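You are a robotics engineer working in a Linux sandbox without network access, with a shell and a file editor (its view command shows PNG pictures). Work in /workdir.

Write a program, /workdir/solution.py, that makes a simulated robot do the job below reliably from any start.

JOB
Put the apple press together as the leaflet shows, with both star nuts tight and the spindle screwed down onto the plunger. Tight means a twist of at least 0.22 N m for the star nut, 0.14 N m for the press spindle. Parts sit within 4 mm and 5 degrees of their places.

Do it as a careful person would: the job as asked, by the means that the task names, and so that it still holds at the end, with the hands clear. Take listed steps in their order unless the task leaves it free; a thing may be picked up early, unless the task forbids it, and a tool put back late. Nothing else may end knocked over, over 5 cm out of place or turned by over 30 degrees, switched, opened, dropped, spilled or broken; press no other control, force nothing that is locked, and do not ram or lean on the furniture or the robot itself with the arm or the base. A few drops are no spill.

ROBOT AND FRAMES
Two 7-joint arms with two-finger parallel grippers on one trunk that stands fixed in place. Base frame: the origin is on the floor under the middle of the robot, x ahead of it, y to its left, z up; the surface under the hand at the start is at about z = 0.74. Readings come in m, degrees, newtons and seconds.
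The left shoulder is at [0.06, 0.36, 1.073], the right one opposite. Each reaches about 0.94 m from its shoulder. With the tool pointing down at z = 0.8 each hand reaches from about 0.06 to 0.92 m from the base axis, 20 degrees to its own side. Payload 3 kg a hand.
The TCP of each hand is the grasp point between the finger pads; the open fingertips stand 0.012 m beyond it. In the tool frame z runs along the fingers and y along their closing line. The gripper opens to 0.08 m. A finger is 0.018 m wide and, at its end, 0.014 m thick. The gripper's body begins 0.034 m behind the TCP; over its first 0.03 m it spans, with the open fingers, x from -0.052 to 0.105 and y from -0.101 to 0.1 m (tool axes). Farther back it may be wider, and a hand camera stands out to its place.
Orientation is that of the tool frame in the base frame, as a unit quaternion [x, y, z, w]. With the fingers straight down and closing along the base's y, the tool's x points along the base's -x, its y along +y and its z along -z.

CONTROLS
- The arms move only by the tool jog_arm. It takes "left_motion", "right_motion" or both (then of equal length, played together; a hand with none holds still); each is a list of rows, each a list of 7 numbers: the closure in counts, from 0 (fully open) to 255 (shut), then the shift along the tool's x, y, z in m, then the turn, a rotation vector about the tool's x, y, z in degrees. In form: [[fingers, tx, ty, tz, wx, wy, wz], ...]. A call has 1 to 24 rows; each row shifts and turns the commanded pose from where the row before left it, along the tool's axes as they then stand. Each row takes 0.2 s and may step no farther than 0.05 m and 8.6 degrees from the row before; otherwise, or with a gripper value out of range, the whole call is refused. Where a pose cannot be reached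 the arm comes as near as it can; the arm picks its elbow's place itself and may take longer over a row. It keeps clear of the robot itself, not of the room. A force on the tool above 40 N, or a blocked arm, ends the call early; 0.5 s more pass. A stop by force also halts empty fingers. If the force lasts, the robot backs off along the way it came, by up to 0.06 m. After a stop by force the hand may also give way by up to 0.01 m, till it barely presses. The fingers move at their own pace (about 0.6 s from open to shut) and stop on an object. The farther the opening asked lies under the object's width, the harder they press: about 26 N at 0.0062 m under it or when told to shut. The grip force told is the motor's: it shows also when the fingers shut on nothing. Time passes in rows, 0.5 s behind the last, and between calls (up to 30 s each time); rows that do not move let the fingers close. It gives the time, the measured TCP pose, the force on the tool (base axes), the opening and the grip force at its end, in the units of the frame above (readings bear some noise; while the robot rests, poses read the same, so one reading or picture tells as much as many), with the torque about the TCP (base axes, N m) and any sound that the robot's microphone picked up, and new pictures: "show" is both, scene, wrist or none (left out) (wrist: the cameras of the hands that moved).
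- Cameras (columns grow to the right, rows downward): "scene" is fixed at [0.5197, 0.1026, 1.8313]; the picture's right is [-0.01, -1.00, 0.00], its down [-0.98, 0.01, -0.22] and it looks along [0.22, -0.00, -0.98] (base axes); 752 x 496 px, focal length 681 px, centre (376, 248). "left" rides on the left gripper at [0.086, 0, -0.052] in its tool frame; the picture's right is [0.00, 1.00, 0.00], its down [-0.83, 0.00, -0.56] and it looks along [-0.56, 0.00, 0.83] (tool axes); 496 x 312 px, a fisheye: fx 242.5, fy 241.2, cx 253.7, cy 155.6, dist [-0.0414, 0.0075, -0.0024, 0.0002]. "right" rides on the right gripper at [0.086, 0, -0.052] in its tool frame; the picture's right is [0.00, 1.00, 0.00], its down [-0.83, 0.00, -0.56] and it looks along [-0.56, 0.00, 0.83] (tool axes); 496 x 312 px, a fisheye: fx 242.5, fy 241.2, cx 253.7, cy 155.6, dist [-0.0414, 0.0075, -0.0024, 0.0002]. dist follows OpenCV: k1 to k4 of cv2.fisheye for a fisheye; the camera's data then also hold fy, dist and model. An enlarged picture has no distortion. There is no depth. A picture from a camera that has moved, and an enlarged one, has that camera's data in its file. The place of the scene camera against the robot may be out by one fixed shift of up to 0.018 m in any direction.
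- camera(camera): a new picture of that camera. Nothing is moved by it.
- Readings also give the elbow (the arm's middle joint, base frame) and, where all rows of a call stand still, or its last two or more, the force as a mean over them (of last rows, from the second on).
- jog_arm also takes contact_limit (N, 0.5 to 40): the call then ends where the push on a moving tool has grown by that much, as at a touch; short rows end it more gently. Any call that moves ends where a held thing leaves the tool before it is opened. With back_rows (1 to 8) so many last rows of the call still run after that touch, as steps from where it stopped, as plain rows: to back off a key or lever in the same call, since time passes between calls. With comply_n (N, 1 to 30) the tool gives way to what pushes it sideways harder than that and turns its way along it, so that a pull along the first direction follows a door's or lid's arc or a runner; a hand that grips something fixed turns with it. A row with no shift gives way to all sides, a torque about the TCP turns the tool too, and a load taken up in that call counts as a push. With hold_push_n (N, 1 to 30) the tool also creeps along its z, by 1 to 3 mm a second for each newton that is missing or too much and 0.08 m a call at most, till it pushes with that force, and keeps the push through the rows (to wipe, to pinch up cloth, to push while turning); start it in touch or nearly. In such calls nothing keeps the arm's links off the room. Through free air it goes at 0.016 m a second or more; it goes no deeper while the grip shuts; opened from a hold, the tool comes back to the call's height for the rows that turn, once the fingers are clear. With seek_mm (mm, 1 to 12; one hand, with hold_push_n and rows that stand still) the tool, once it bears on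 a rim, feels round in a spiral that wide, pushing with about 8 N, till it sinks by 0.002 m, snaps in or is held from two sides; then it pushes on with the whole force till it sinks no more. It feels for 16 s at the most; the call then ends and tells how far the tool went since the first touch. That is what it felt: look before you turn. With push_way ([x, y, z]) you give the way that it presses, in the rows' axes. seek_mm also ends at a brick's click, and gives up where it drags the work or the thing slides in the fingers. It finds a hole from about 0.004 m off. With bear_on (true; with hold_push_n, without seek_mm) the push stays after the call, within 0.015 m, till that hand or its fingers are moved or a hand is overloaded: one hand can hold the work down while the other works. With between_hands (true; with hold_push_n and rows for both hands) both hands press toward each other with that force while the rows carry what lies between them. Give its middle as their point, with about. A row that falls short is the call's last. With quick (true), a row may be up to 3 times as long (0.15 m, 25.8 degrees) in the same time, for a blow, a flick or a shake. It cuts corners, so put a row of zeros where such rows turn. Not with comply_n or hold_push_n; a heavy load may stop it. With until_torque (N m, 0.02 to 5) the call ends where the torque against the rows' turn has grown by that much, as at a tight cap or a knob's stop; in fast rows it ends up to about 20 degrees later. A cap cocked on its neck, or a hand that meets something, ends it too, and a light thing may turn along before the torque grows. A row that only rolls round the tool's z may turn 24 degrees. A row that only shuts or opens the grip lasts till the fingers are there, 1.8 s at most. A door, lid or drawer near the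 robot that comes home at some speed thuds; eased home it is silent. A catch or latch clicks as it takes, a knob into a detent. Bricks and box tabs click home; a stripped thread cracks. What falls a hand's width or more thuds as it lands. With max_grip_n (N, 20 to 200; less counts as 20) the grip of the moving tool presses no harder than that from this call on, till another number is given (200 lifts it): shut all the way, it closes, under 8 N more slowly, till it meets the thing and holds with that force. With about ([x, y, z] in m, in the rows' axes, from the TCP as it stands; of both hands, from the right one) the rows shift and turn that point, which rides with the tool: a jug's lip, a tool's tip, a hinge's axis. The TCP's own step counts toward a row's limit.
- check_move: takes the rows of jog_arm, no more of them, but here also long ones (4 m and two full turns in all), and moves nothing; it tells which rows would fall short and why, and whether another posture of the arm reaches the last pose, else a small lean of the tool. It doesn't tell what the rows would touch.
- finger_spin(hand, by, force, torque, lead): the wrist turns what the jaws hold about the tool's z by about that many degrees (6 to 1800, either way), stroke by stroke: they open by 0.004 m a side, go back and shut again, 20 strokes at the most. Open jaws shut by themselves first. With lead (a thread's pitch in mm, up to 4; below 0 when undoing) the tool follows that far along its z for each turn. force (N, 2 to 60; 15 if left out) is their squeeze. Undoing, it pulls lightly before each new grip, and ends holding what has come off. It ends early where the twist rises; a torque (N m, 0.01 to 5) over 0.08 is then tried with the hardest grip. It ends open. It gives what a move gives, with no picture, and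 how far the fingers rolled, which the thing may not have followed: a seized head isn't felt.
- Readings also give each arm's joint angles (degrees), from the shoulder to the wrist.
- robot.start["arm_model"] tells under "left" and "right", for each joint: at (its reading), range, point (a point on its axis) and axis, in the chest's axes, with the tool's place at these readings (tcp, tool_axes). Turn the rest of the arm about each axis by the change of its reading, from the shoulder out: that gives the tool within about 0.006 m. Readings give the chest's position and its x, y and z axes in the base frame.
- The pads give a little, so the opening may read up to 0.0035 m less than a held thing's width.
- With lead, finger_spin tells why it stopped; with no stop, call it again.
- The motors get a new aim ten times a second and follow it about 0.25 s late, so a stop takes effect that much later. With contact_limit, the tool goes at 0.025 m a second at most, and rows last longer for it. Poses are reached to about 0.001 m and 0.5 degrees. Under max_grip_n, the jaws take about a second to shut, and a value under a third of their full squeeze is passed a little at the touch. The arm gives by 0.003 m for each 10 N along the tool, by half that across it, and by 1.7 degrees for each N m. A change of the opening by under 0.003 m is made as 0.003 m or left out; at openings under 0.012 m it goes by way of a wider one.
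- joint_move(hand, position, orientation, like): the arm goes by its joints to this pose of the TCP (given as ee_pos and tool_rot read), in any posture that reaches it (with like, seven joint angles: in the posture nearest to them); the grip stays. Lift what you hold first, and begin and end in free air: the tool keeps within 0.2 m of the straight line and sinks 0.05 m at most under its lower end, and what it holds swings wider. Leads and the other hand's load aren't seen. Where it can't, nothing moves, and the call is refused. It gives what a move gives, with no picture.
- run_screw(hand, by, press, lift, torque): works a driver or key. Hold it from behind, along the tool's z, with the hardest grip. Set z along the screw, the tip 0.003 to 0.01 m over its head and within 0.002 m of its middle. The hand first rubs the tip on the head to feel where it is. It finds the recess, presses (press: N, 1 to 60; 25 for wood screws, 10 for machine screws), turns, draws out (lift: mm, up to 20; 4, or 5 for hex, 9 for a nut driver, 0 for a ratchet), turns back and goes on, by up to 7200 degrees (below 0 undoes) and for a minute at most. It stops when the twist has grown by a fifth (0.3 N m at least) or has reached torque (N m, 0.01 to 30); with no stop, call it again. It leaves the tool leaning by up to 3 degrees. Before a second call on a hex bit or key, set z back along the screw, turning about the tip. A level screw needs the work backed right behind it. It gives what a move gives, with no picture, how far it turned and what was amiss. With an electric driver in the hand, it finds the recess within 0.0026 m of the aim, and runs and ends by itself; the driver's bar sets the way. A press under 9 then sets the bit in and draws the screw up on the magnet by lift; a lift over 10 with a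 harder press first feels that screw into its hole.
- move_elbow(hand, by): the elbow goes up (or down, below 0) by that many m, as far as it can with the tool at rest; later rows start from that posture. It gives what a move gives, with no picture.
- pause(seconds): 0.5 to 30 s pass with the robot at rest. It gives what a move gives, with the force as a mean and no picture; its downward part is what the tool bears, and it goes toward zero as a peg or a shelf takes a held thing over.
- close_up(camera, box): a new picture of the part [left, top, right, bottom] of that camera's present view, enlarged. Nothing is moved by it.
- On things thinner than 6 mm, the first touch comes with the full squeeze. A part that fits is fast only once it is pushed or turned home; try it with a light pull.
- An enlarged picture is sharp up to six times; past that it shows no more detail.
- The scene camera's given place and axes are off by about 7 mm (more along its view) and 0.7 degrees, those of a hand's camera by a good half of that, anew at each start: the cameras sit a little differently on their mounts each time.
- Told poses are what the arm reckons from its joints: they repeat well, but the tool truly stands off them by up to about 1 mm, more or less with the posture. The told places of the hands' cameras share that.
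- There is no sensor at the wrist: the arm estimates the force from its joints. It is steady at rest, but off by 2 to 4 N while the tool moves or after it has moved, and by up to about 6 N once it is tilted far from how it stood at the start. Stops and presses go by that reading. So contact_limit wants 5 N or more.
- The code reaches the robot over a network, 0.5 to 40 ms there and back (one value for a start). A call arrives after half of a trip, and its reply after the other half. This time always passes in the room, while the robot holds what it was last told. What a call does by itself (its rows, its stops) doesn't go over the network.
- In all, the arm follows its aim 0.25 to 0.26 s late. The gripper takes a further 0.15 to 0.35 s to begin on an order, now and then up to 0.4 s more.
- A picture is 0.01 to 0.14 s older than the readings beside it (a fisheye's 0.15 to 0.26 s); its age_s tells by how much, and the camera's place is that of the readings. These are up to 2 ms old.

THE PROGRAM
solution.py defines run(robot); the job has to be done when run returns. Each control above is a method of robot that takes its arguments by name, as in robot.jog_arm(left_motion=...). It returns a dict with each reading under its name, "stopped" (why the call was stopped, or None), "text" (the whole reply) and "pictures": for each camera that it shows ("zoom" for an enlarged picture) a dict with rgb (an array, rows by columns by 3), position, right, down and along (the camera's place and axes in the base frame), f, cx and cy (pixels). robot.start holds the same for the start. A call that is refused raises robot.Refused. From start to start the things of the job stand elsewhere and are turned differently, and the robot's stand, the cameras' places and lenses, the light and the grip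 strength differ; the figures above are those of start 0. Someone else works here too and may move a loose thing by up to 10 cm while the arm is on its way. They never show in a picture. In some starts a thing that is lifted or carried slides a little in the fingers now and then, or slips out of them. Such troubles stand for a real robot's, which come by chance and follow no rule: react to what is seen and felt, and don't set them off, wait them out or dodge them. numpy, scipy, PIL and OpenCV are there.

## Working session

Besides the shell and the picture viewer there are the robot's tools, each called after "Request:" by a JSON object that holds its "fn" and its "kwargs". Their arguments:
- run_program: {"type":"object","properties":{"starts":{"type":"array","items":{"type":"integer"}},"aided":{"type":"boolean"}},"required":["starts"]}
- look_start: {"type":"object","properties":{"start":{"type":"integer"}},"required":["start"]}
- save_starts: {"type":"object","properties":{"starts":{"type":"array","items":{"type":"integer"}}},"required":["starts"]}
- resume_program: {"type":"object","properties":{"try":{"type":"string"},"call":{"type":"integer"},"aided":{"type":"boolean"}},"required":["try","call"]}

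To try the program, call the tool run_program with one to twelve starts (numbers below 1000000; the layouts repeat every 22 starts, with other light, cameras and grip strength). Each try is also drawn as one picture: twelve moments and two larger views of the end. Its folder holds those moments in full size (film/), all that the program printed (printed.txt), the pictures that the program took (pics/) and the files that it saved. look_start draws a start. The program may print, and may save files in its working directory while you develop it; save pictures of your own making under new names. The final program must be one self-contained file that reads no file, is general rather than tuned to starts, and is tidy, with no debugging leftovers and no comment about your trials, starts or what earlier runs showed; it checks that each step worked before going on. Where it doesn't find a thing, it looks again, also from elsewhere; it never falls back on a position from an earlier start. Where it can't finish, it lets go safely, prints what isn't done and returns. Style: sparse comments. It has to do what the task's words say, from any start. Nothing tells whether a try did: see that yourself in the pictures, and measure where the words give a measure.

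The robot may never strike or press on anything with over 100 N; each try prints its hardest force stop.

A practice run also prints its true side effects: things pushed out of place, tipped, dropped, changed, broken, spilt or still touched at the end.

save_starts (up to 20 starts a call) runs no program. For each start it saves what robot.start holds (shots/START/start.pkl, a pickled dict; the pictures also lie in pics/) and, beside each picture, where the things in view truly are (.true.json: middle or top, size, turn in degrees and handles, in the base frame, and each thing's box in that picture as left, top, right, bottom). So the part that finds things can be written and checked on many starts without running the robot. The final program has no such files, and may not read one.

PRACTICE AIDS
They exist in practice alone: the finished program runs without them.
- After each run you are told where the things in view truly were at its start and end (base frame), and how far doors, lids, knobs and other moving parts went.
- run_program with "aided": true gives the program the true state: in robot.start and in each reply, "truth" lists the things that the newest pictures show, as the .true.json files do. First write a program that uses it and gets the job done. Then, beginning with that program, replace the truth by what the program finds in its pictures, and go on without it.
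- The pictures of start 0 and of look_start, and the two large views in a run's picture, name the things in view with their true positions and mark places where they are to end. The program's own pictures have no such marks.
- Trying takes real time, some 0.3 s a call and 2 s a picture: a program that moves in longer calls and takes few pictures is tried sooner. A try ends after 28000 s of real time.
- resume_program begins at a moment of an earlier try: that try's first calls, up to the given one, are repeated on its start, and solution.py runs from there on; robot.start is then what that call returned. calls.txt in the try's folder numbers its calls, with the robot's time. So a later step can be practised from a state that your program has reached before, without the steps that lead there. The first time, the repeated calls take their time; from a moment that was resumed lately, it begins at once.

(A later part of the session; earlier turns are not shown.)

```bash
cd /workdir; ls; wc -l src/*.py; cat build.sh; cat src/a_head.py src/b_shapes.py src/c_parts.py
```

```text
build.sh
dev.py
m1.txt
m2.txt
mock.py
mont.py
mounts.pkl
mounts2.pkl
pics
rep.py
runs
shots
showlog.py
solution.py
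src
start0
t1.py
t2.py
t3.py
t4.py
t5.py
t6.py
t7.py
t8.py
truth.py
v
   120 src/a_head.py
   141 src/b_shapes.py
    78 src/c_parts.py
   212 src/d_vision.py
    38 src/e1.py
    58 src/e2.py
    20 src/e3.py
    26 src/e3b.py
    35 src/e4.py
    21 src/e5.py
    14 src/e6.py
    20 src/e7.py
    21 src/e8.py
    59 src/e9.py
   188 src/e_arm.py
    90 src/f_kit.py
   138 src/g_plan.py
   209 src/h_bench.py
   315 src/i_job.py
    27 src/x1.py
   138 src/xlib.py
   100 src/zdev.py
  2068 total
#!/bin/bash
cd /workdir
if [ "$1" = final ]; then cat src/[a-i]_*.py > solution.py; else cat src/[a-i]_*.py src/zdev.py $@ > solution.py; fi
python3 -c "compile(open('solution.py').read(),'solution.py','exec')"
"""Assembles the apple press with two arms, guided by the wrist cameras."""
import collections
import functools
import itertools

import cv2
import numpy as np
from scipy.spatial.transform import Rotation

TABLE = 0.74
UP = np.array([0.0, 0.0, 1.0])
DOWN = np.diag([-1.0, 1.0, -1.0])


class Trouble(Exception):
    """A step did not work, but may be tried again."""


class GiveUp(Exception):
    """The job cannot be finished."""


# ---------------------------------------------------------------- geometry

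def turn(vector):
    return cv2.Rodrigues(np.array(vector, float))[0]


def rotvec(R):
    return Rotation.from_matrix(R).as_rotvec()


def rx(deg):
    return turn([np.radians(deg), 0, 0])


def ry(deg):
    return turn([0, np.radians(deg), 0])


def rz(deg):
    return turn([0, 0, np.radians(deg)])


def norm(v):
    return np.sqrt(np.einsum('...i,...i', v, v))


def unit(v):
    return v / np.maximum(norm(v), 1e-12)[..., None]


def heading(v):
    return np.degrees(np.arctan2(v[1], v[0]))


def wrap(angle, period=360):
    return (angle + period / 2) % period - period / 2


def span(low, high, step):
    return np.linspace(low, high, int(np.ceil((high - low) / step - 1e-9)) + 1)


def grid(*axes):
    return np.array(list(itertools.product(*axes)), float)


def square(half, step):
    return grid(span(-half, half, step), span(-half, half, step), [0])


def swing(a, b):
    """The smallest rotation that takes direction a to direction b."""
    axis = np.cross(a, b)
    return turn(unit(axis) * np.arctan2(norm(axis), a @ b))


def orient(yaw=0, tilt=0, roll=0):
    """Fingers leaning by tilt toward heading yaw; at roll 0 the camera is on the near side."""
    return rz(yaw) @ ry(-tilt) @ DOWN @ rz(roll)


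class Pose:
    def __init__(self, p=(0, 0, 0), R=np.eye(3)):
        self.p, self.R = np.array(p, float), R

    def __matmul__(self, other):
        return Pose(self.at(other.p), self.R @ other.R)

    def inverse(self):
        return Pose(-self.p @ self.R, self.R.T)

    def at(self, points):
        return np.asarray(points, float) @ self.R.T + self.p

    def local(self, points):
        return (points - self.p) @ self.R

    def moved(self, shift):
        return Pose(self.p + shift, self.R)

    def raised(self, height):
        return self.moved(UP * height)

    def turned(self, R, about):
        return Pose(about + R @ (self.p - about), R @ self.R)

    @property
    def axis(self):
        return self.R[:, 2]

    @property
    def yaw(self):
        return heading(self.R[:, 0])

    @property
    def lean(self):
        return np.degrees(np.arccos(np.clip(self.R[2, 2], -1, 1)))


# ---------------------------------------------------------------- shapes

def loop(points):
    """A closed outline as rows of point and tangent."""
    return np.hstack([points, unit(np.roll(points, -1, 0) - np.roll(points, 1, 0))])


def line(a, b, n):
    a, b = np.asarray(a, float), np.asarray(b, float)
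    return np.hstack([a + np.outer((np.arange(n) + 0.5) / n, b - a), np.tile(unit(b - a), (n, 1))])


def circle(r, z, x=0.0, lobes=0, depth=0.0):
    a = np.linspace(0, 2 * np.pi, 48 if lobes else int(np.clip(r * 1500, 16, 64)), endpoint=False)
    r = r - depth * (1 - np.cos(lobes * a)) / 2
    return loop(np.stack([x + r * np.cos(a), r * np.sin(a), np.full(len(a), z)], 1))


def rectangle(length, width, z, corner=0.0):
    sides = []
    for k, (a, b) in enumerate([(length / 2, width / 2), (width / 2, length / 2)] * 2):
        side = line([corner - a, b, z], [a - corner, b, z], int(np.clip(a * 240, 6, 30)))
        sides.append(np.hstack([side[:, :3] @ rz(90 * k).T, side[:, 3:] @ rz(90 * k).T]))
    return np.vstack(sides)


def outside(*gaps):
    gaps = np.stack(gaps)
    return np.sqrt((np.maximum(gaps, 0) ** 2).sum(0)) + np.minimum(gaps.max(0), 0)


class Drum:
    """An upright cylinder or cone, hollow if it has a wall."""

    def __init__(self, r, z0, z1, x=0.0, top=None, wall=None, outlined=True):
        self.r, self.z0, self.z1, self.x = r, z0, z1, x
        self.top, self.wall, self.outlined = top or r, wall, outlined
        widest = max(r, self.top)
        self.bounds = np.array([[x - widest, -widest, z0], [x + widest, widest, z1]])

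    def distance(self, P):
        z = P[..., 2]
        out = np.hypot(P[..., 0] - self.x, P[..., 1]) - np.interp(z, [self.z0, self.z1], [self.r, self.top])
        if self.wall:
            out = np.maximum(out, -out - self.wall)
        return outside(out, np.maximum(self.z0 - z, z - self.z1))

    def surface(self, spacing):
        rings = [(np.interp(z, [self.z0, self.z1], [self.r, self.top]), z) for z in span(self.z0, self.z1, spacing)]
        if not self.wall:
            rings += [(r, z) for z in (self.z0, self.z1) for r in span(0, self.r, spacing)[:-1]]
        return np.array([[self.x + r * np.cos(a / r), r * np.sin(a / r), z]
                         for r, z in rings if r for a in span(0, 2 * np.pi * r, min(spacing, r))[1:]])

    def outline(self, eye):
        reach = np.hypot(eye[0] - self.x, eye[1])
        if not self.outlined or reach < 1.5 * self.r:
            return []
        half = np.arccos(self.r / reach) * np.array([-1, 1])
        n = int(np.clip((self.z1 - self.z0) * 400, 3, 30))
        return [line([self.x + self.r * np.cos(a), self.r * np.sin(a), self.z0],
                     [self.x + self.top * np.cos(a), self.top * np.sin(a), self.z1], n)
                for a in np.arctan2(eye[1], eye[0] - self.x) + half]


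class Box:
    def __init__(self, x, y, z):
        self.bounds = np.sort([x, y, z]).T

    def distance(self, P):
        return outside(*np.moveaxis(np.maximum(self.bounds[0] - P, P - self.bounds[1]), -1, 0))

    def surface(self, spacing):
        P = grid(*(span(low, high, spacing) for low, high in self.bounds.T))
        return P[self.distance(P) > -1e-6]

    def outline(self, eye):
        return []


def slab(length, width, z0, z1):
    return Box((-length / 2, length / 2), (-width / 2, width / 2), (z0, z1))


class Shape:
    """Solids to keep clear of, edges to look for, and spots inside that show in a known colour."""

    def __init__(self, solids, edges=(), colour=None, spots=None, spacing=0.012):
        self.solids, self.edges, self.colour = solids, list(edges), colour
        self.spots = None if spots is None else spots[::len(spots) // 16 + 1, :3]
        corners = np.vstack([s.bounds for s in solids])
        self.bounds = np.array([corners.min(0), corners.max(0)])
        self.middle = self.bounds.mean(0)
        self.surface = np.vstack([s.surface(spacing) for s in solids])
        self.radius = norm(self.surface - self.middle).max()

    def distance(self, P):
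        return np.min([s.distance(P) for s in self.solids], 0)

    def contours(self, eye):
        return np.vstack(self.edges + [edge for s in self.solids for edge in s.outline(eye)])


class Thing:
    def __init__(self, shape, pose=None):
        self.shape, self.pose = shape, pose

    @property
    def middle(self):
        return self.pose.at(self.shape.middle)

    @property
    def surface(self):
        return self.pose.at(self.shape.surface)

    def clearance(self, P, limit):
        P = self.pose.local(P)
        low, high = self.shape.bounds
        P = P[((P > low - limit) & (P < high + limit)).all(-1)]
        return min(self.shape.distance(P).min(), limit) if len(P) else limit

    def gap(self, other, limit=0.04):
        if norm(self.middle - other.middle) > self.shape.radius + other.shape.radius + limit:
            return limit
        return min(self.clearance(other.surface, limit), other.clearance(self.surface, limit))

    def hides(self, P, eye):
        P, eye = self.pose.local(P), self.pose.local(eye)
        length = norm(eye - P)
        ray = (eye - P) / length[:, None] + 1e-12
        crossings = (self.shape.bounds[:, None] - P) / ray
        first, last = np.maximum(crossings.min(0).max(1), 0.001), np.minimum(crossings.max(0).min(1), length - 0.02)
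        hidden = first < last
        if hidden.any():
            first, last = first[hidden, None], last[hidden, None]
            steps = np.minimum(first + 0.0006 + np.r_[0, np.arange(0.0015, (last - first).max(), 0.003)], last)
            path = P[hidden, None] + ray[hidden, None] * steps[..., None]
            hidden[hidden] = (self.shape.distance(path) < -0.0004).any(1)
        return hidden


# Tests on log(red / green), log(green / blue) and brightness against the picture's median.
COLOURS = {
    'green': lambda rg, gb, v: (rg < 0.0) & (gb > 0.1),
    'red': lambda rg, gb, v: rg > 0.8,
    'black': lambda rg, gb, v: (v < 0.8) & (abs(rg - 0.1) < 0.2) & (gb < 0.33),
    'steel': lambda rg, gb, v: (v > 0.5) & (abs(rg - 0.1) < 0.15) & (gb < 0.33),
    'wood': lambda rg, gb, v: (gb - rg > 0.13) & (rg > 0.1) & (gb > 0.3),
    'paper': lambda rg, gb, v: (v > 1.2) & (abs(rg - 0.1) < 0.15) & (gb < 0.33),
}
RADII = (2, 3, 5, 8, 12)

ROD_X, ROD_TOP, PLATE = 0.1025, 0.184, 0.017
PEGS, SOCKETS, BLOCK_TOP = (-0.075, -0.01, 0.01, 0.075), (-0.075, 0.075), 0.045
ENDS = (-ROD_X, ROD_X)

BASE = Shape(
    [slab(0.249, 0.159, 0, 0.0156)] + [Drum(0.00425, PLATE, 0.168, x) for x in ENDS]
    + [Drum(0.00495, 0.168, 0.183, x) for x in ENDS]
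    + [Box((0.046 * a, 0.059 * a), (0.046 * b, 0.059 * b), (PLATE, 0.025)) for a in (-1, 1) for b in (-1, 1)],
    [rectangle(0.249, 0.159, 0.0156, 0.02)] + [circle(0.0039, ROD_TOP, x) for x in ENDS]
    + [circle(0.00495, 0.168, x) for x in ENDS],
    'green', rectangle(0.22, 0.13, 0.01))
BLOCK = Shape(
    [slab(0.22, 0.07, 0, BLOCK_TOP)] + [Drum(0.005, BLOCK_TOP, 0.08, x, outlined=False) for x in PEGS],
    [rectangle(0.22, 0.07, BLOCK_TOP), rectangle(0.22, 0.07, 0)],
    'wood', rectangle(0.19, 0.04, 0.035))
LEAFLET = Shape([slab(0.42, 0.297, -0.008, 0)], [rectangle(0.42, 0.297, 0)], 'paper', rectangle(0.38, 0.26, 0), 0.03)
DISH = Shape(
    [Drum(0.0695, 0, 0.03, top=0.08, wall=0.0025, outlined=False), Drum(0.069, 0, 0.0035, outlined=False),
     Drum(0.0445, 0.004, 0.0087, top=0.0415, outlined=False)],
    [circle(0.0799, 0.0301), circle(0.0683, 0.0041), circle(0.0418, 0.0091), circle(0.0449, 0.0041)],
    'steel', circle(0.055, 0.002))
CAGE = Shape(
    [Drum(0.0546, 0, 0.084, wall=0.008)],
    [circle(0.0546, 0.0841), circle(0.0465, 0.0841), circle(0.0465, 0), circle(0.0557, 0.0718), circle(0.0557, 0.0222)],
    'wood', circle(0.05, 0.08))
PLUNGER = Shape(
    [Drum(0.044, 0, 0.013), Drum(0.0171, 0.014, 0.113)],
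    [circle(0.044, 0.013), circle(0.044, 0.0005), circle(0.016, 0.1145), circle(0.0171, 0.014), circle(0.0171, 0.113)],
    'wood', circle(0.034, 0.008))
TUBE = Shape(
    [Drum(0.0104, 0, 0.133, wall=0.0045)],
    [circle(r, z) for r in (0.0104, 0.0058) for z in (0, 0.133)])
BEAM = Shape(
    [slab(0.244, 0.036, 0, 0.022), Drum(0.0148, 0.022, 0.0297)],
    [rectangle(0.244, 0.036, 0.0217), rectangle(0.244, 0.036, 0), circle(0.0148, 0.03), circle(0.0071, 0.03)]
    + [circle(0.0056, z, x) for x in ENDS for z in (0, 0.022)]
    + [line([x, y, 0], [x, y, 0.022], 5) for x in (-0.122, 0.122) for y in (-0.018, 0.018)],
    'green', np.vstack([line([0.025 * s, 0, 0.011], [0.09 * s, 0, 0.011], 7) for s in (-1, 1)]))
NUT = Shape(
    [Drum(0.0162, 0.006, 0.0215, outlined=False), Drum(0.01, 0, 0.006)],
    [circle(0.0185, z, 0, 6, 0.0025) for z in (0.0062, 0.019)] + [circle(0.0157, 0.0222, 0, 6, 0.0021), circle(0.01, 0)],
    'black', circle(0.009, 0.014))
SPINDLE = Shape(
    [Drum(0.0245, 0.078, 0.0955, outlined=False), Drum(0.0063, 0.012, 0.075), Drum(0.005, 0, 0.012)],
    [circle(0.0277, z, 0, 5, 0.0037) for z in (0.0779, 0.0928)] + [circle(0.0249, 0.096, 0, 5, 0.0034), circle(0.005, 0)],
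    'red', circle(0.015, 0.087))

PALM = Shape([Box((-0.024, 0.024), (-0.101, 0.101), (-0.07, -0.034)), Box((-0.032, 0.032), (-0.104, 0.104), (-0.115, -0.07))])
BRACKET = Shape([Box((0, 0.106), (-0.022, 0.022), (-0.085, -0.035)), Box((-0.052, 0), (-0.035, 0.035), (-0.095, -0.04))])
WRIST = Shape([Drum(0.052, -0.29, -0.115)], spacing=0.02)
FOREARM = Shape([Drum(0.065, -0.06, 0.39)], spacing=0.025)


@functools.cache
def finger_shape(width):
    solids, edges = [], []
    for s in (-1, 1):
        def y(out):
            return s * (width / 2 + out)
        solids += [Box((-0.0087, 0.0087), (y(0), y(0.014)), (-0.005, 0.0105)),
                   Box((-0.01, 0.01), (y(0.0105), y(0.028)), (-0.034, -0.0075))]
        edges += [line([0.00875, y(0.002), 0.0097], [0.00875, y(0.009), 0.0097], 8),
                  line([0.00875, y(0.0088), -0.004], [0.00875, y(0.0087), 0.008], 12),
                  line([-0.00875, y(0.0015), -0.005], [-0.00875, y(0.0085), -0.005], 8)]
    return Shape(solids, edges, spacing=0.007)
```

```bash
cd /workdir; cat src/d_vision.py src/e_arm.py
```

```text
# ---------------------------------------------------------------- vision

class View:
    """An enlarged wrist picture.

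    mount corrects that hand's camera (shift and turn, tool axes) and shift the arm's reckoning of its place;
    views share these arrays where they share the error.
    """

    def __init__(self, picture, tool, width, mount, shift, screens=()):
        self.tool, self.mount, self.shift = tool, mount, shift
        axes = np.array([picture['right'], picture['down'], picture['along']]).T
        self.told = tool.inverse() @ Pose(picture['position'], axes)
        self.fingers = Thing(finger_shape(round(width, 4)), tool)
        self.screens = [self.fingers, Thing(PALM, tool), *screens]
        self.f, self.centre = picture['f'], np.array([picture['cx'], picture['cy']])
        self.rgb = cv2.GaussianBlur(picture['rgb'].astype(np.float32), (0, 0), 1.1)
        self.size = np.array(self.rgb.shape[1::-1])
        self.within = np.pad(np.ones(self.size[::-1] - 6, bool), 3)
        self.gradient = np.gradient(np.sqrt(self.rgb + 10), axis=(1, 0))
        self.grain = np.median(norm(np.hypot(*self.gradient))) + 0.02
        self.maps = {}

    @property
    def camera(self):
        mounted = Pose(self.told.p + self.mount[:3], turn(self.mount[3:]) @ self.told.R)
        return (self.tool @ mounted).moved(self.shift)

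    def project(self, P):
        Q = self.camera.local(P)
        return self.centre + self.f * Q[..., :2] / np.maximum(Q[..., 2:], 1e-3)

    def inside(self, uv):
        return ((uv > 3) & (uv < self.size - 4)).all(-1)

    def pixels(self, P, shifts):
        """Flat pixel numbers of the points under each shift; what is out of the picture falls on its border."""
        camera = self.camera
        x, y, z = (np.float32(s)[:, None] + np.float32(q) for q, s in zip(camera.local(P).T, (shifts @ camera.R).T))
        scale = np.float32(self.f) / np.maximum(z, 1e-3)
        u, v = ((c * scale + np.float32(middle + 0.5)).clip(0, int(size) - 1).astype(np.int32)
                for c, middle, size in zip((x, y), self.centre, self.size))
        return v * np.int32(self.size[0]) + u

    def shows(self, P, things):
        eye = self.camera.p
        shown = self.inside(self.project(P))
        for thing in [*things, *self.screens]:
            if shown.any():
                shown[shown] = ~thing.hides(P[shown], eye)
        return shown

    def contours(self, thing, others=(), most=1000):
        """The points of a thing's edges that this picture can show, in the thing's frame."""
        E = thing.shape.contours(thing.pose.local(self.camera.p))
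        E = E[::len(E) // most + 1]
        return E[self.shows(thing.pose.at(E[:, :3]), [thing, *others])]

    def normals(self, P, tangents):
        uv = self.project(P)
        return uv, unit(self.project(P + 1e-4 * tangents) - uv)[:, ::-1] * [-1, 1]

    def edge(self, gx, gy, nx, ny):
        """The colour step across a normal, in units of the picture's grain; steps aslant count little."""
        across, along = ((gx * nx + gy * ny) ** 2).sum(-1), ((gy * nx - gx * ny) ** 2).sum(-1)
        return np.sqrt(across) * (across / (across + along + 1e-9)) ** 3 / self.grain

    def match(self, P, tangents, reach):
        """For each point: pixels to the likeliest edge, its strength, and pixels per metre of shift."""
        uv, normal = self.normals(P, tangents)
        offsets = np.arange(-reach - 1, reach + 2)
        at = uv[:, None] + offsets[:, None] * normal[:, None]
        beside = [(at + k * normal[:, None, ::-1] * [-1, 1]).astype(np.float32) for k in (-2, 0, 2)]
        gx, gy = (np.mean([cv2.remap(g, b, None, cv2.INTER_LINEAR) for b in beside], 0) for g in self.gradient)
        step = self.edge(gx, gy, *normal.T[..., None, None])
        before, here, after = step[:, :-2], step[:, 1:-1], step[:, 2:]
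        peaks = saturate(here) * ((here >= before) & (here > after))
        best = np.arange(len(P)), (peaks * here ** 0.3 * np.exp(-(offsets[1:-1] / reach) ** 2)).argmax(1)
        fine = (after - before)[best] / np.maximum(2 * (2 * here - before - after)[best], 1e-9)
        gain = np.stack([((self.project(P + 1e-5 * e) - uv) * normal).sum(1) for e in np.eye(3)], 1) / 1e-5
        return offsets[best[1] + 1] + np.clip(fine, -0.5, 0.5), peaks[best], gain

    def edges_near(self, radius):
        """For twelve directions, the strongest edge within radius pixels, less a share of the clutter."""
        if radius not in self.maps:
            disc = cv2.getStructuringElement(cv2.MORPH_ELLIPSE, (2 * radius + 1,) * 2)
            maps = np.array([cv2.dilate(saturate(self.edge(*self.gradient, np.cos(a), np.sin(a))), disc)
                             for a in np.arange(12) * np.pi / 12])
            self.maps[radius] = np.float32((maps - 0.6 * maps.mean(0)) * self.within).ravel()
        return self.maps[radius]

    def coloured(self, colour):
        if colour not in self.maps:
            r, g, b = np.log(self.rgb + 5).transpose(2, 0, 1)
            self.maps[colour] = (COLOURS[colour](r - g, g - b, np.exp(g - np.median(g))) & self.within).ravel()
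        return self.maps[colour]

    def tint(self, shape, pose, shifts=np.zeros((1, 3))):
        """For each shift, the share of the shape's spots that have its colour."""
        at = self.pixels(pose.at(shape.spots), shifts)
        return self.coloured(shape.colour)[at].sum(1) / np.maximum(self.within.ravel()[at].sum(1), len(shape.spots) / 3)


def saturate(step):
    return step ** 2 / (step ** 2 + 6)


def fit(views, thing, slack, marks=(), screens=(), reaches=(8, 5, 3, 2), drift=0.0, mounts=False):
    """Move a thing till its edges lie on those in the views; returns how well they do (0 to 1).

    slack holds the expected errors of its pose (three shifts, three turns). The arms' reckoning may drift
    against the marks, which are things of known pose. With mounts, the cameras' corrections are found too.
    """
    pose_change = np.zeros(6)
    unknowns = [(pose_change, slack)] + [(v.shift, [drift] * 3) for v in views if drift]
    unknowns += [(v.mount, [0.004] * 3 + [0.007] * 3) for v in views if mounts]
    unknowns = list({id(u[0]): u for u in unknowns}.values())
    starts = dict(zip([id(u[0]) for u in unknowns], np.cumsum([0] + [len(u[0]) for u in unknowns])))
    spread = np.concatenate([u[1] for u in unknowns]) + 1e-9
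    seen, quality = {}, 0.0
    for reach in np.repeat(reaches, 2):
        rows, errors, weights, own = [], [], [], []
        for view in views:
            for body in [thing, *marks] + [view.fingers] * (mounts and int(reach) < 7):
                key = view, body, reach > 3
                if key not in seen:
                    seen[key] = view.contours(body, [t for t in (thing, *marks, *screens) if t is not body])
                if not len(seen[key]):
                    continue
                P = body.pose.at(seen[key][:, :3]) + view.shift * (body is view.fingers)
                error, weight, gain = view.match(P, seen[key][:, 3:] @ body.pose.R.T, reach)
                J = np.zeros((len(P), len(spread)))
                if body is thing:
                    J[:, :6] = np.hstack([gain, np.cross(P - body.pose.p, gain)])
                    own.append(weight * (abs(error) < 1.8))
                if drift and body is not view.fingers:
                    J[:, starts[id(view.shift)] + np.arange(3)] = -gain
                if mounts:
                    lever = np.cross(P - view.camera.p, gain)
                    J[:, starts[id(view.mount)] + np.arange(6)] = -np.hstack([gain @ view.tool.R, lever @ view.tool.R])
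                rows.append(J * spread)
                errors.append(error)
                weights.append(weight)
        if sum(map(len, own)) < 12:
            return 0.0
        quality = np.concatenate(own).mean()
        J, error, weight = np.vstack(rows), np.concatenate(errors), np.concatenate(weights)
        sofar = np.concatenate([u[0] for u in unknowns]) / spread
        step = np.zeros(len(spread))
        for _ in range(5):
            w = 0.3 * weight / (1 + ((error - J @ step) / (0.6 * reach)) ** 2) ** 2
            step = np.linalg.solve(J.T * w @ J + np.eye(len(step)), J.T @ (w * error) - sofar)
        step *= spread
        thing.pose = Pose(thing.pose.p + step[:3], turn(step[3:6]) @ thing.pose.R)
        for values, _ in unknowns:
            values += step[starts[id(values)]:][:len(values)]
    return quality


def scan(views, shape, seeds, shifts, tolerance, screens=()):
    """For each seed pose, the shift that suits the views best; as (score, pose), best first."""
    def tints(seed, tried):
        return np.max([v.tint(shape, seed, tried) for v in views], 0) if shape.colour else np.ones(len(tried))

    found = []
    for seed in seeds:
        if len(shifts) > 200 and tints(seed, shifts[::7]).max() < 0.3:
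            continue
        tint = tints(seed, shifts)
        kept = shifts[tint > 0.4]
        if not len(kept):
            continue
        middle = kept.mean(0)
        total, count = 0.0, 0
        for view in views:
            E = view.contours(Thing(shape, seed.moved(middle)), screens, 110)
            if len(E) < 12:
                continue
            P = seed.at(E[:, :3])
            normal = view.normals(P + middle, E[:, 3:] @ seed.R.T)[1]
            direction = np.rint(np.arctan2(normal[:, 1], normal[:, 0]) * 12 / np.pi).astype(int) % 12
            radius = tolerance * view.f / norm(P.mean(0) + middle - view.camera.p)
            maps = view.edges_near(min(RADII, key=lambda r: abs(r - radius)))
            total = total + maps[view.pixels(P, kept) + np.int32(direction * view.within.size)].sum(1)
            count += len(E)
        if count:
            score = total / (count + 15) + 0.2 * tint[tint > 0.4]
            found.append((score.max(), seed.moved(kept[score.argmax()])))
    return sorted(found, key=lambda item: -item[0])


def exposure(views, thing, screens):
    """The largest share of a thing's edges that one of the views can show."""
    return max(len(v.contours(thing, screens)) / len(thing.shape.contours(thing.pose.local(v.camera.p))) for v in views)


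def rate(views, thing, slack, screens=(), **options):
    """Fit a thing and tell how sure that is, from its edges, its colour and how much of it shows."""
    quality = fit(views, thing, slack, screens=screens, **options) * min(1.0, exposure(views, thing, screens) / 0.25)
    if thing.shape.colour:
        quality *= min(1.0, 0.3 + max(v.tint(thing.shape, thing.pose)[0] for v in views))
    return quality


def recognise(views, shape, seeds, shifts, tolerance, slack, screens=(), tries=5):
    """The best fitting pose around the seeds, as (quality, pose)."""
    rated = [(0.0, None)]
    for _, pose in scan(views, shape, seeds, shifts, tolerance, screens)[:tries]:
        thing = Thing(shape, pose)
        rated.append((rate(views, thing, slack, screens), thing.pose))
    return max(rated, key=lambda item: item[0])


# ---------------------------------------------------------------- arms

OPEN = 0.08
CAMERA = Pose([0.086, 0, -0.052], np.array([[0, 1, 0], [-0.8274, 0, -0.5615], [-0.5615, 0, 0.8274]]).T)
UPPER_ARM, LOWER_ARM = 0.3266, 0.3928


def facing(point, distance, R):
    """The tool pose whose camera has the point straight ahead."""
    return Pose(point - R @ CAMERA.at([0, 0, distance]), R)


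def backed(tool, distance):
    return tool.moved(-distance * tool.axis)


class Arm:
    def __init__(self, robot, side):
        self.robot, self.side = robot, side
        self.sign = 1 if side == 'left' else -1
        self.shoulder = np.add(robot.start['chest position'], robot.start['arm_model'][side]['point'][0])
        self.lens = robot.start['pictures'][side]
        self.read(robot.start)
        self.aim = self.pose
        self.opening = OPEN
        self.mount = np.zeros(6)
        self.shift = self.other = None
        self.load = self.grasp = self.grip = None

    def read(self, reply):
        def value(name):
            return reply[f'{self.side}_{name}']
        self.pose = Pose(value('ee_pos'), Rotation.from_quat(value('tool_rot')).as_matrix())
        self.width, self.moment, self.stopped = value('width'), np.array(value('moment')), reply.get('stopped')

    def wrist(self, tool):
        out = unit((tool.p - 0.207 * tool.axis - self.shoulder) * [1, 1, 0])
        return tool.p - 0.207 * tool.axis - 0.088 * swing(-UP, tool.axis) @ out

    def spare_reach(self, tool):
        return UPPER_ARM + LOWER_ARM - norm(self.wrist(tool) - self.shoulder)

    def roll(self, tool):
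        """The last joint's angle from the middle of its range."""
        level = DOWN @ swing(tool.axis, -UP) @ tool.R
        return wrap(heading(level[:, 0]) + heading(tool.p - self.shoulder) - 45 * self.sign)

    def reaches(self, tool):
        return 0.004 < self.spare_reach(tool) < 0.42 and abs(self.roll(tool)) < 150

    def strain(self, tool):
        """How awkward a tool pose is for the arm."""
        out = unit((tool.p - self.shoulder) * [1, 1, 0])
        lean = min(tool.axis @ out, 0) ** 2 + np.cross(out, tool.axis)[2] ** 2
        return 2 * lean + 0.6 * (self.roll(tool) / 150) ** 4 + 10 * max(0.03 - self.spare_reach(tool), 0)

    def links(self, tool, width):
        """Fingers, palm, camera bracket, wrist and forearm."""
        wrist = self.wrist(tool)
        reach = min(norm(wrist - self.shoulder), UPPER_ARM + LOWER_ARM - 1e-6)
        back = unit(self.shoulder - wrist)
        along = (reach ** 2 + LOWER_ARM ** 2 - UPPER_ARM ** 2) / (2 * reach)
        elbow = along * back + np.sqrt(max(LOWER_ARM ** 2 - along ** 2, 0)) * unit(UP - back * back[2])
        hand = [Thing(shape, tool) for shape in (finger_shape(round(width, 3)), PALM, BRACKET, WRIST)]
        return hand + [Thing(FOREARM, Pose(wrist, swing(UP, unit(elbow))))]

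    def sweep(self, start, corners, goal, about=(0, 0, 0), step=0.04):
        """Poses along which the tool's point about passes the corners; the last joint stays off its stops."""
        points = np.array([start.at(about), *corners, goal.at(about)])
        lengths = norm(np.diff(points, axis=0)) + 1e-6
        turning = lengths * (norm(np.diff(points, axis=0)[:, :2]) > 0.3 * lengths)
        turning = turning / turning.sum() if turning.any() else lengths / lengths.sum()
        leans = [rotvec(swing(-UP, pose.axis)) for pose in (start, goal)]
        rolls = [self.roll(pose) - heading(pose.p - self.shoulder) + 45 * self.sign for pose in (start, goal)]
        if abs(wrap(rolls[1] - rolls[0])) < 20:
            rolls[1] = rolls[0] + wrap(rolls[1] - rolls[0])
        angle = abs(rolls[1] - rolls[0]) + np.degrees(norm(leans[1] - leans[0]))
        poses, done = [], 0.0
        for a, b, length, share in zip(points, points[1:], lengths, turning):
            n = int(np.ceil((length + np.radians(angle * share) * norm(np.array(about))) / step))
            n = max(n, int(np.ceil(angle * share / 8)))
            poses += poses[-1:]
            for t in np.arange(1, n + 1) / n:
                u = done + share * t
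                R = turn(leans[0] + u * (leans[1] - leans[0])) @ DOWN @ rz(rolls[0] + u * (rolls[1] - rolls[0]))
                poses.append(Pose(a + t * (b - a) - R @ about, R))
            done += share
        return poses

    def rows(self, poses):
        counts = int(np.clip(round(255 * (1 - self.opening / OPEN)), 0, 255))
        steps = [a.inverse() @ b for a, b in zip([self.aim] + poses, poses)]
        return {self.side + '_motion': [[counts, *map(float, s.p), *map(float, np.degrees(rotvec(s.R)))] for s in steps]}

    def can_follow(self, poses):
        try:
            return 'fall short' not in self.robot.check_move(**self.rows(poses[::-(len(poses) // 24 + 1)][::-1]))['text']
        except self.robot.Refused:
            return False

    def follow(self, poses, **options):
        """Run through the poses; returns whether a touch or a twist ended that early."""
        poses = poses + poses[-1:] * 2
        while poses:
            batch, poses = poses[:24], poses[24:]
            self.read(self.robot.jog_arm(**self.rows(batch), **options))
            self.shift = None
            if self.stopped:
                way = unit(batch[-1].p - self.aim.p)
                on_line = Pose(self.aim.p + way * (way @ (self.pose.p - self.aim.p)), self.aim.R)
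                self.aim = on_line if 'contact_limit' in options and 'left the tool' not in self.stopped else self.pose
            else:
                self.aim = batch[-1]
            if self.load:
                self.carry()
            if self.stopped:
                return True
        return False

    def carry(self):
        if self.width < self.grasp.width * 0.4:
            part, self.load = self.load, None
            part.lose(self.pose @ self.grip)
            raise Trouble(f'the {part.name} slipped out of the {self.side} hand')
        self.load.pose = self.pose @ self.grip

    def move(self, goal, step=0.02, **options):
        return self.follow(self.sweep(self.aim, [], goal, step=step), **options)

    def feel(self, goal, step, limit=6):
        """Move gently; returns whether something is in the way. A single stop may be the force reading's noise."""
        for attempt in range(8):
            before = self.pose.p
            if not self.move(goal, min(step, 0.002) if attempt else step, contact_limit=limit):
                return False
            if norm(self.pose.p - before) < 0.0012:
                break
        return True

    def arrive(self, goal):
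        """After a move through free air: take out what the aim is off by."""
        for _ in range(2):
            if norm(self.pose.p - goal.p) < 0.002 and norm(rotvec(self.pose.R.T @ goal.R)) < 0.015:
                return
            self.rest()
            self.aim = self.pose
            if norm(self.pose.p - goal.p) > 0.015:
                break
            self.move(goal)
        if norm(self.pose.p - goal.p) > 0.005:
            raise Trouble(f'the {self.side} hand fell short of its goal')

    def settle(self, goal, point):
        """Bring a point of the tool to within a few tenths of a millimetre of where goal has it."""
        self.move(goal, 0.01)
        for _ in range(5):
            error = goal.at(point) - self.pose.at(point)
            if norm(error[:2]) < 0.0003 or norm(error) > 0.005:
                break
            self.move(self.aim.moved(error * [0.7, 0.7, 0.3]))

    def set_opening(self, opening):
        self.opening = opening
        self.follow([self.aim])

    def rest(self, seconds=0.6):
        self.read(self.robot.pause(seconds=seconds))

    def look(self, points, margin=0.03):
        """An enlarged picture around the points."""
        if self.shift is None:
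            self.rest()
            self.shift = np.zeros(3)
        Q = (self.pose @ CAMERA).local(np.atleast_2d(points))
        angle = np.arctan2(norm(Q[:, :2]), Q[:, 2])
        uv = unit(Q[:, :2]) * (self.lens['f'] * angle * (1 + self.lens['dist'][0] * angle ** 2))[:, None]
        size = np.array(self.lens['rgb'].shape[1::-1])
        uv = np.clip(uv + [self.lens['cx'], self.lens['cy']], 0, size)
        half = np.clip(np.ptp(uv, axis=0).max() / 2 + margin * self.lens['f'] / norm(Q).mean(), 30, size.min() / 2 - 1)
        middle = np.clip((uv.min(0) + uv.max(0)) / 2, half, size - half)
        reply = self.robot.close_up(camera=self.side, box=[*map(float, middle - half), *map(float, middle + half)])
        screens = self.other.links(self.other.pose, self.other.width)
        return View(reply['pictures']['zoom'], self.pose, self.width, self.mount, self.shift, screens)

    def look_ahead(self, margin):
        return self.look((self.pose @ CAMERA).at([0, 0, 0.4]), margin)
```

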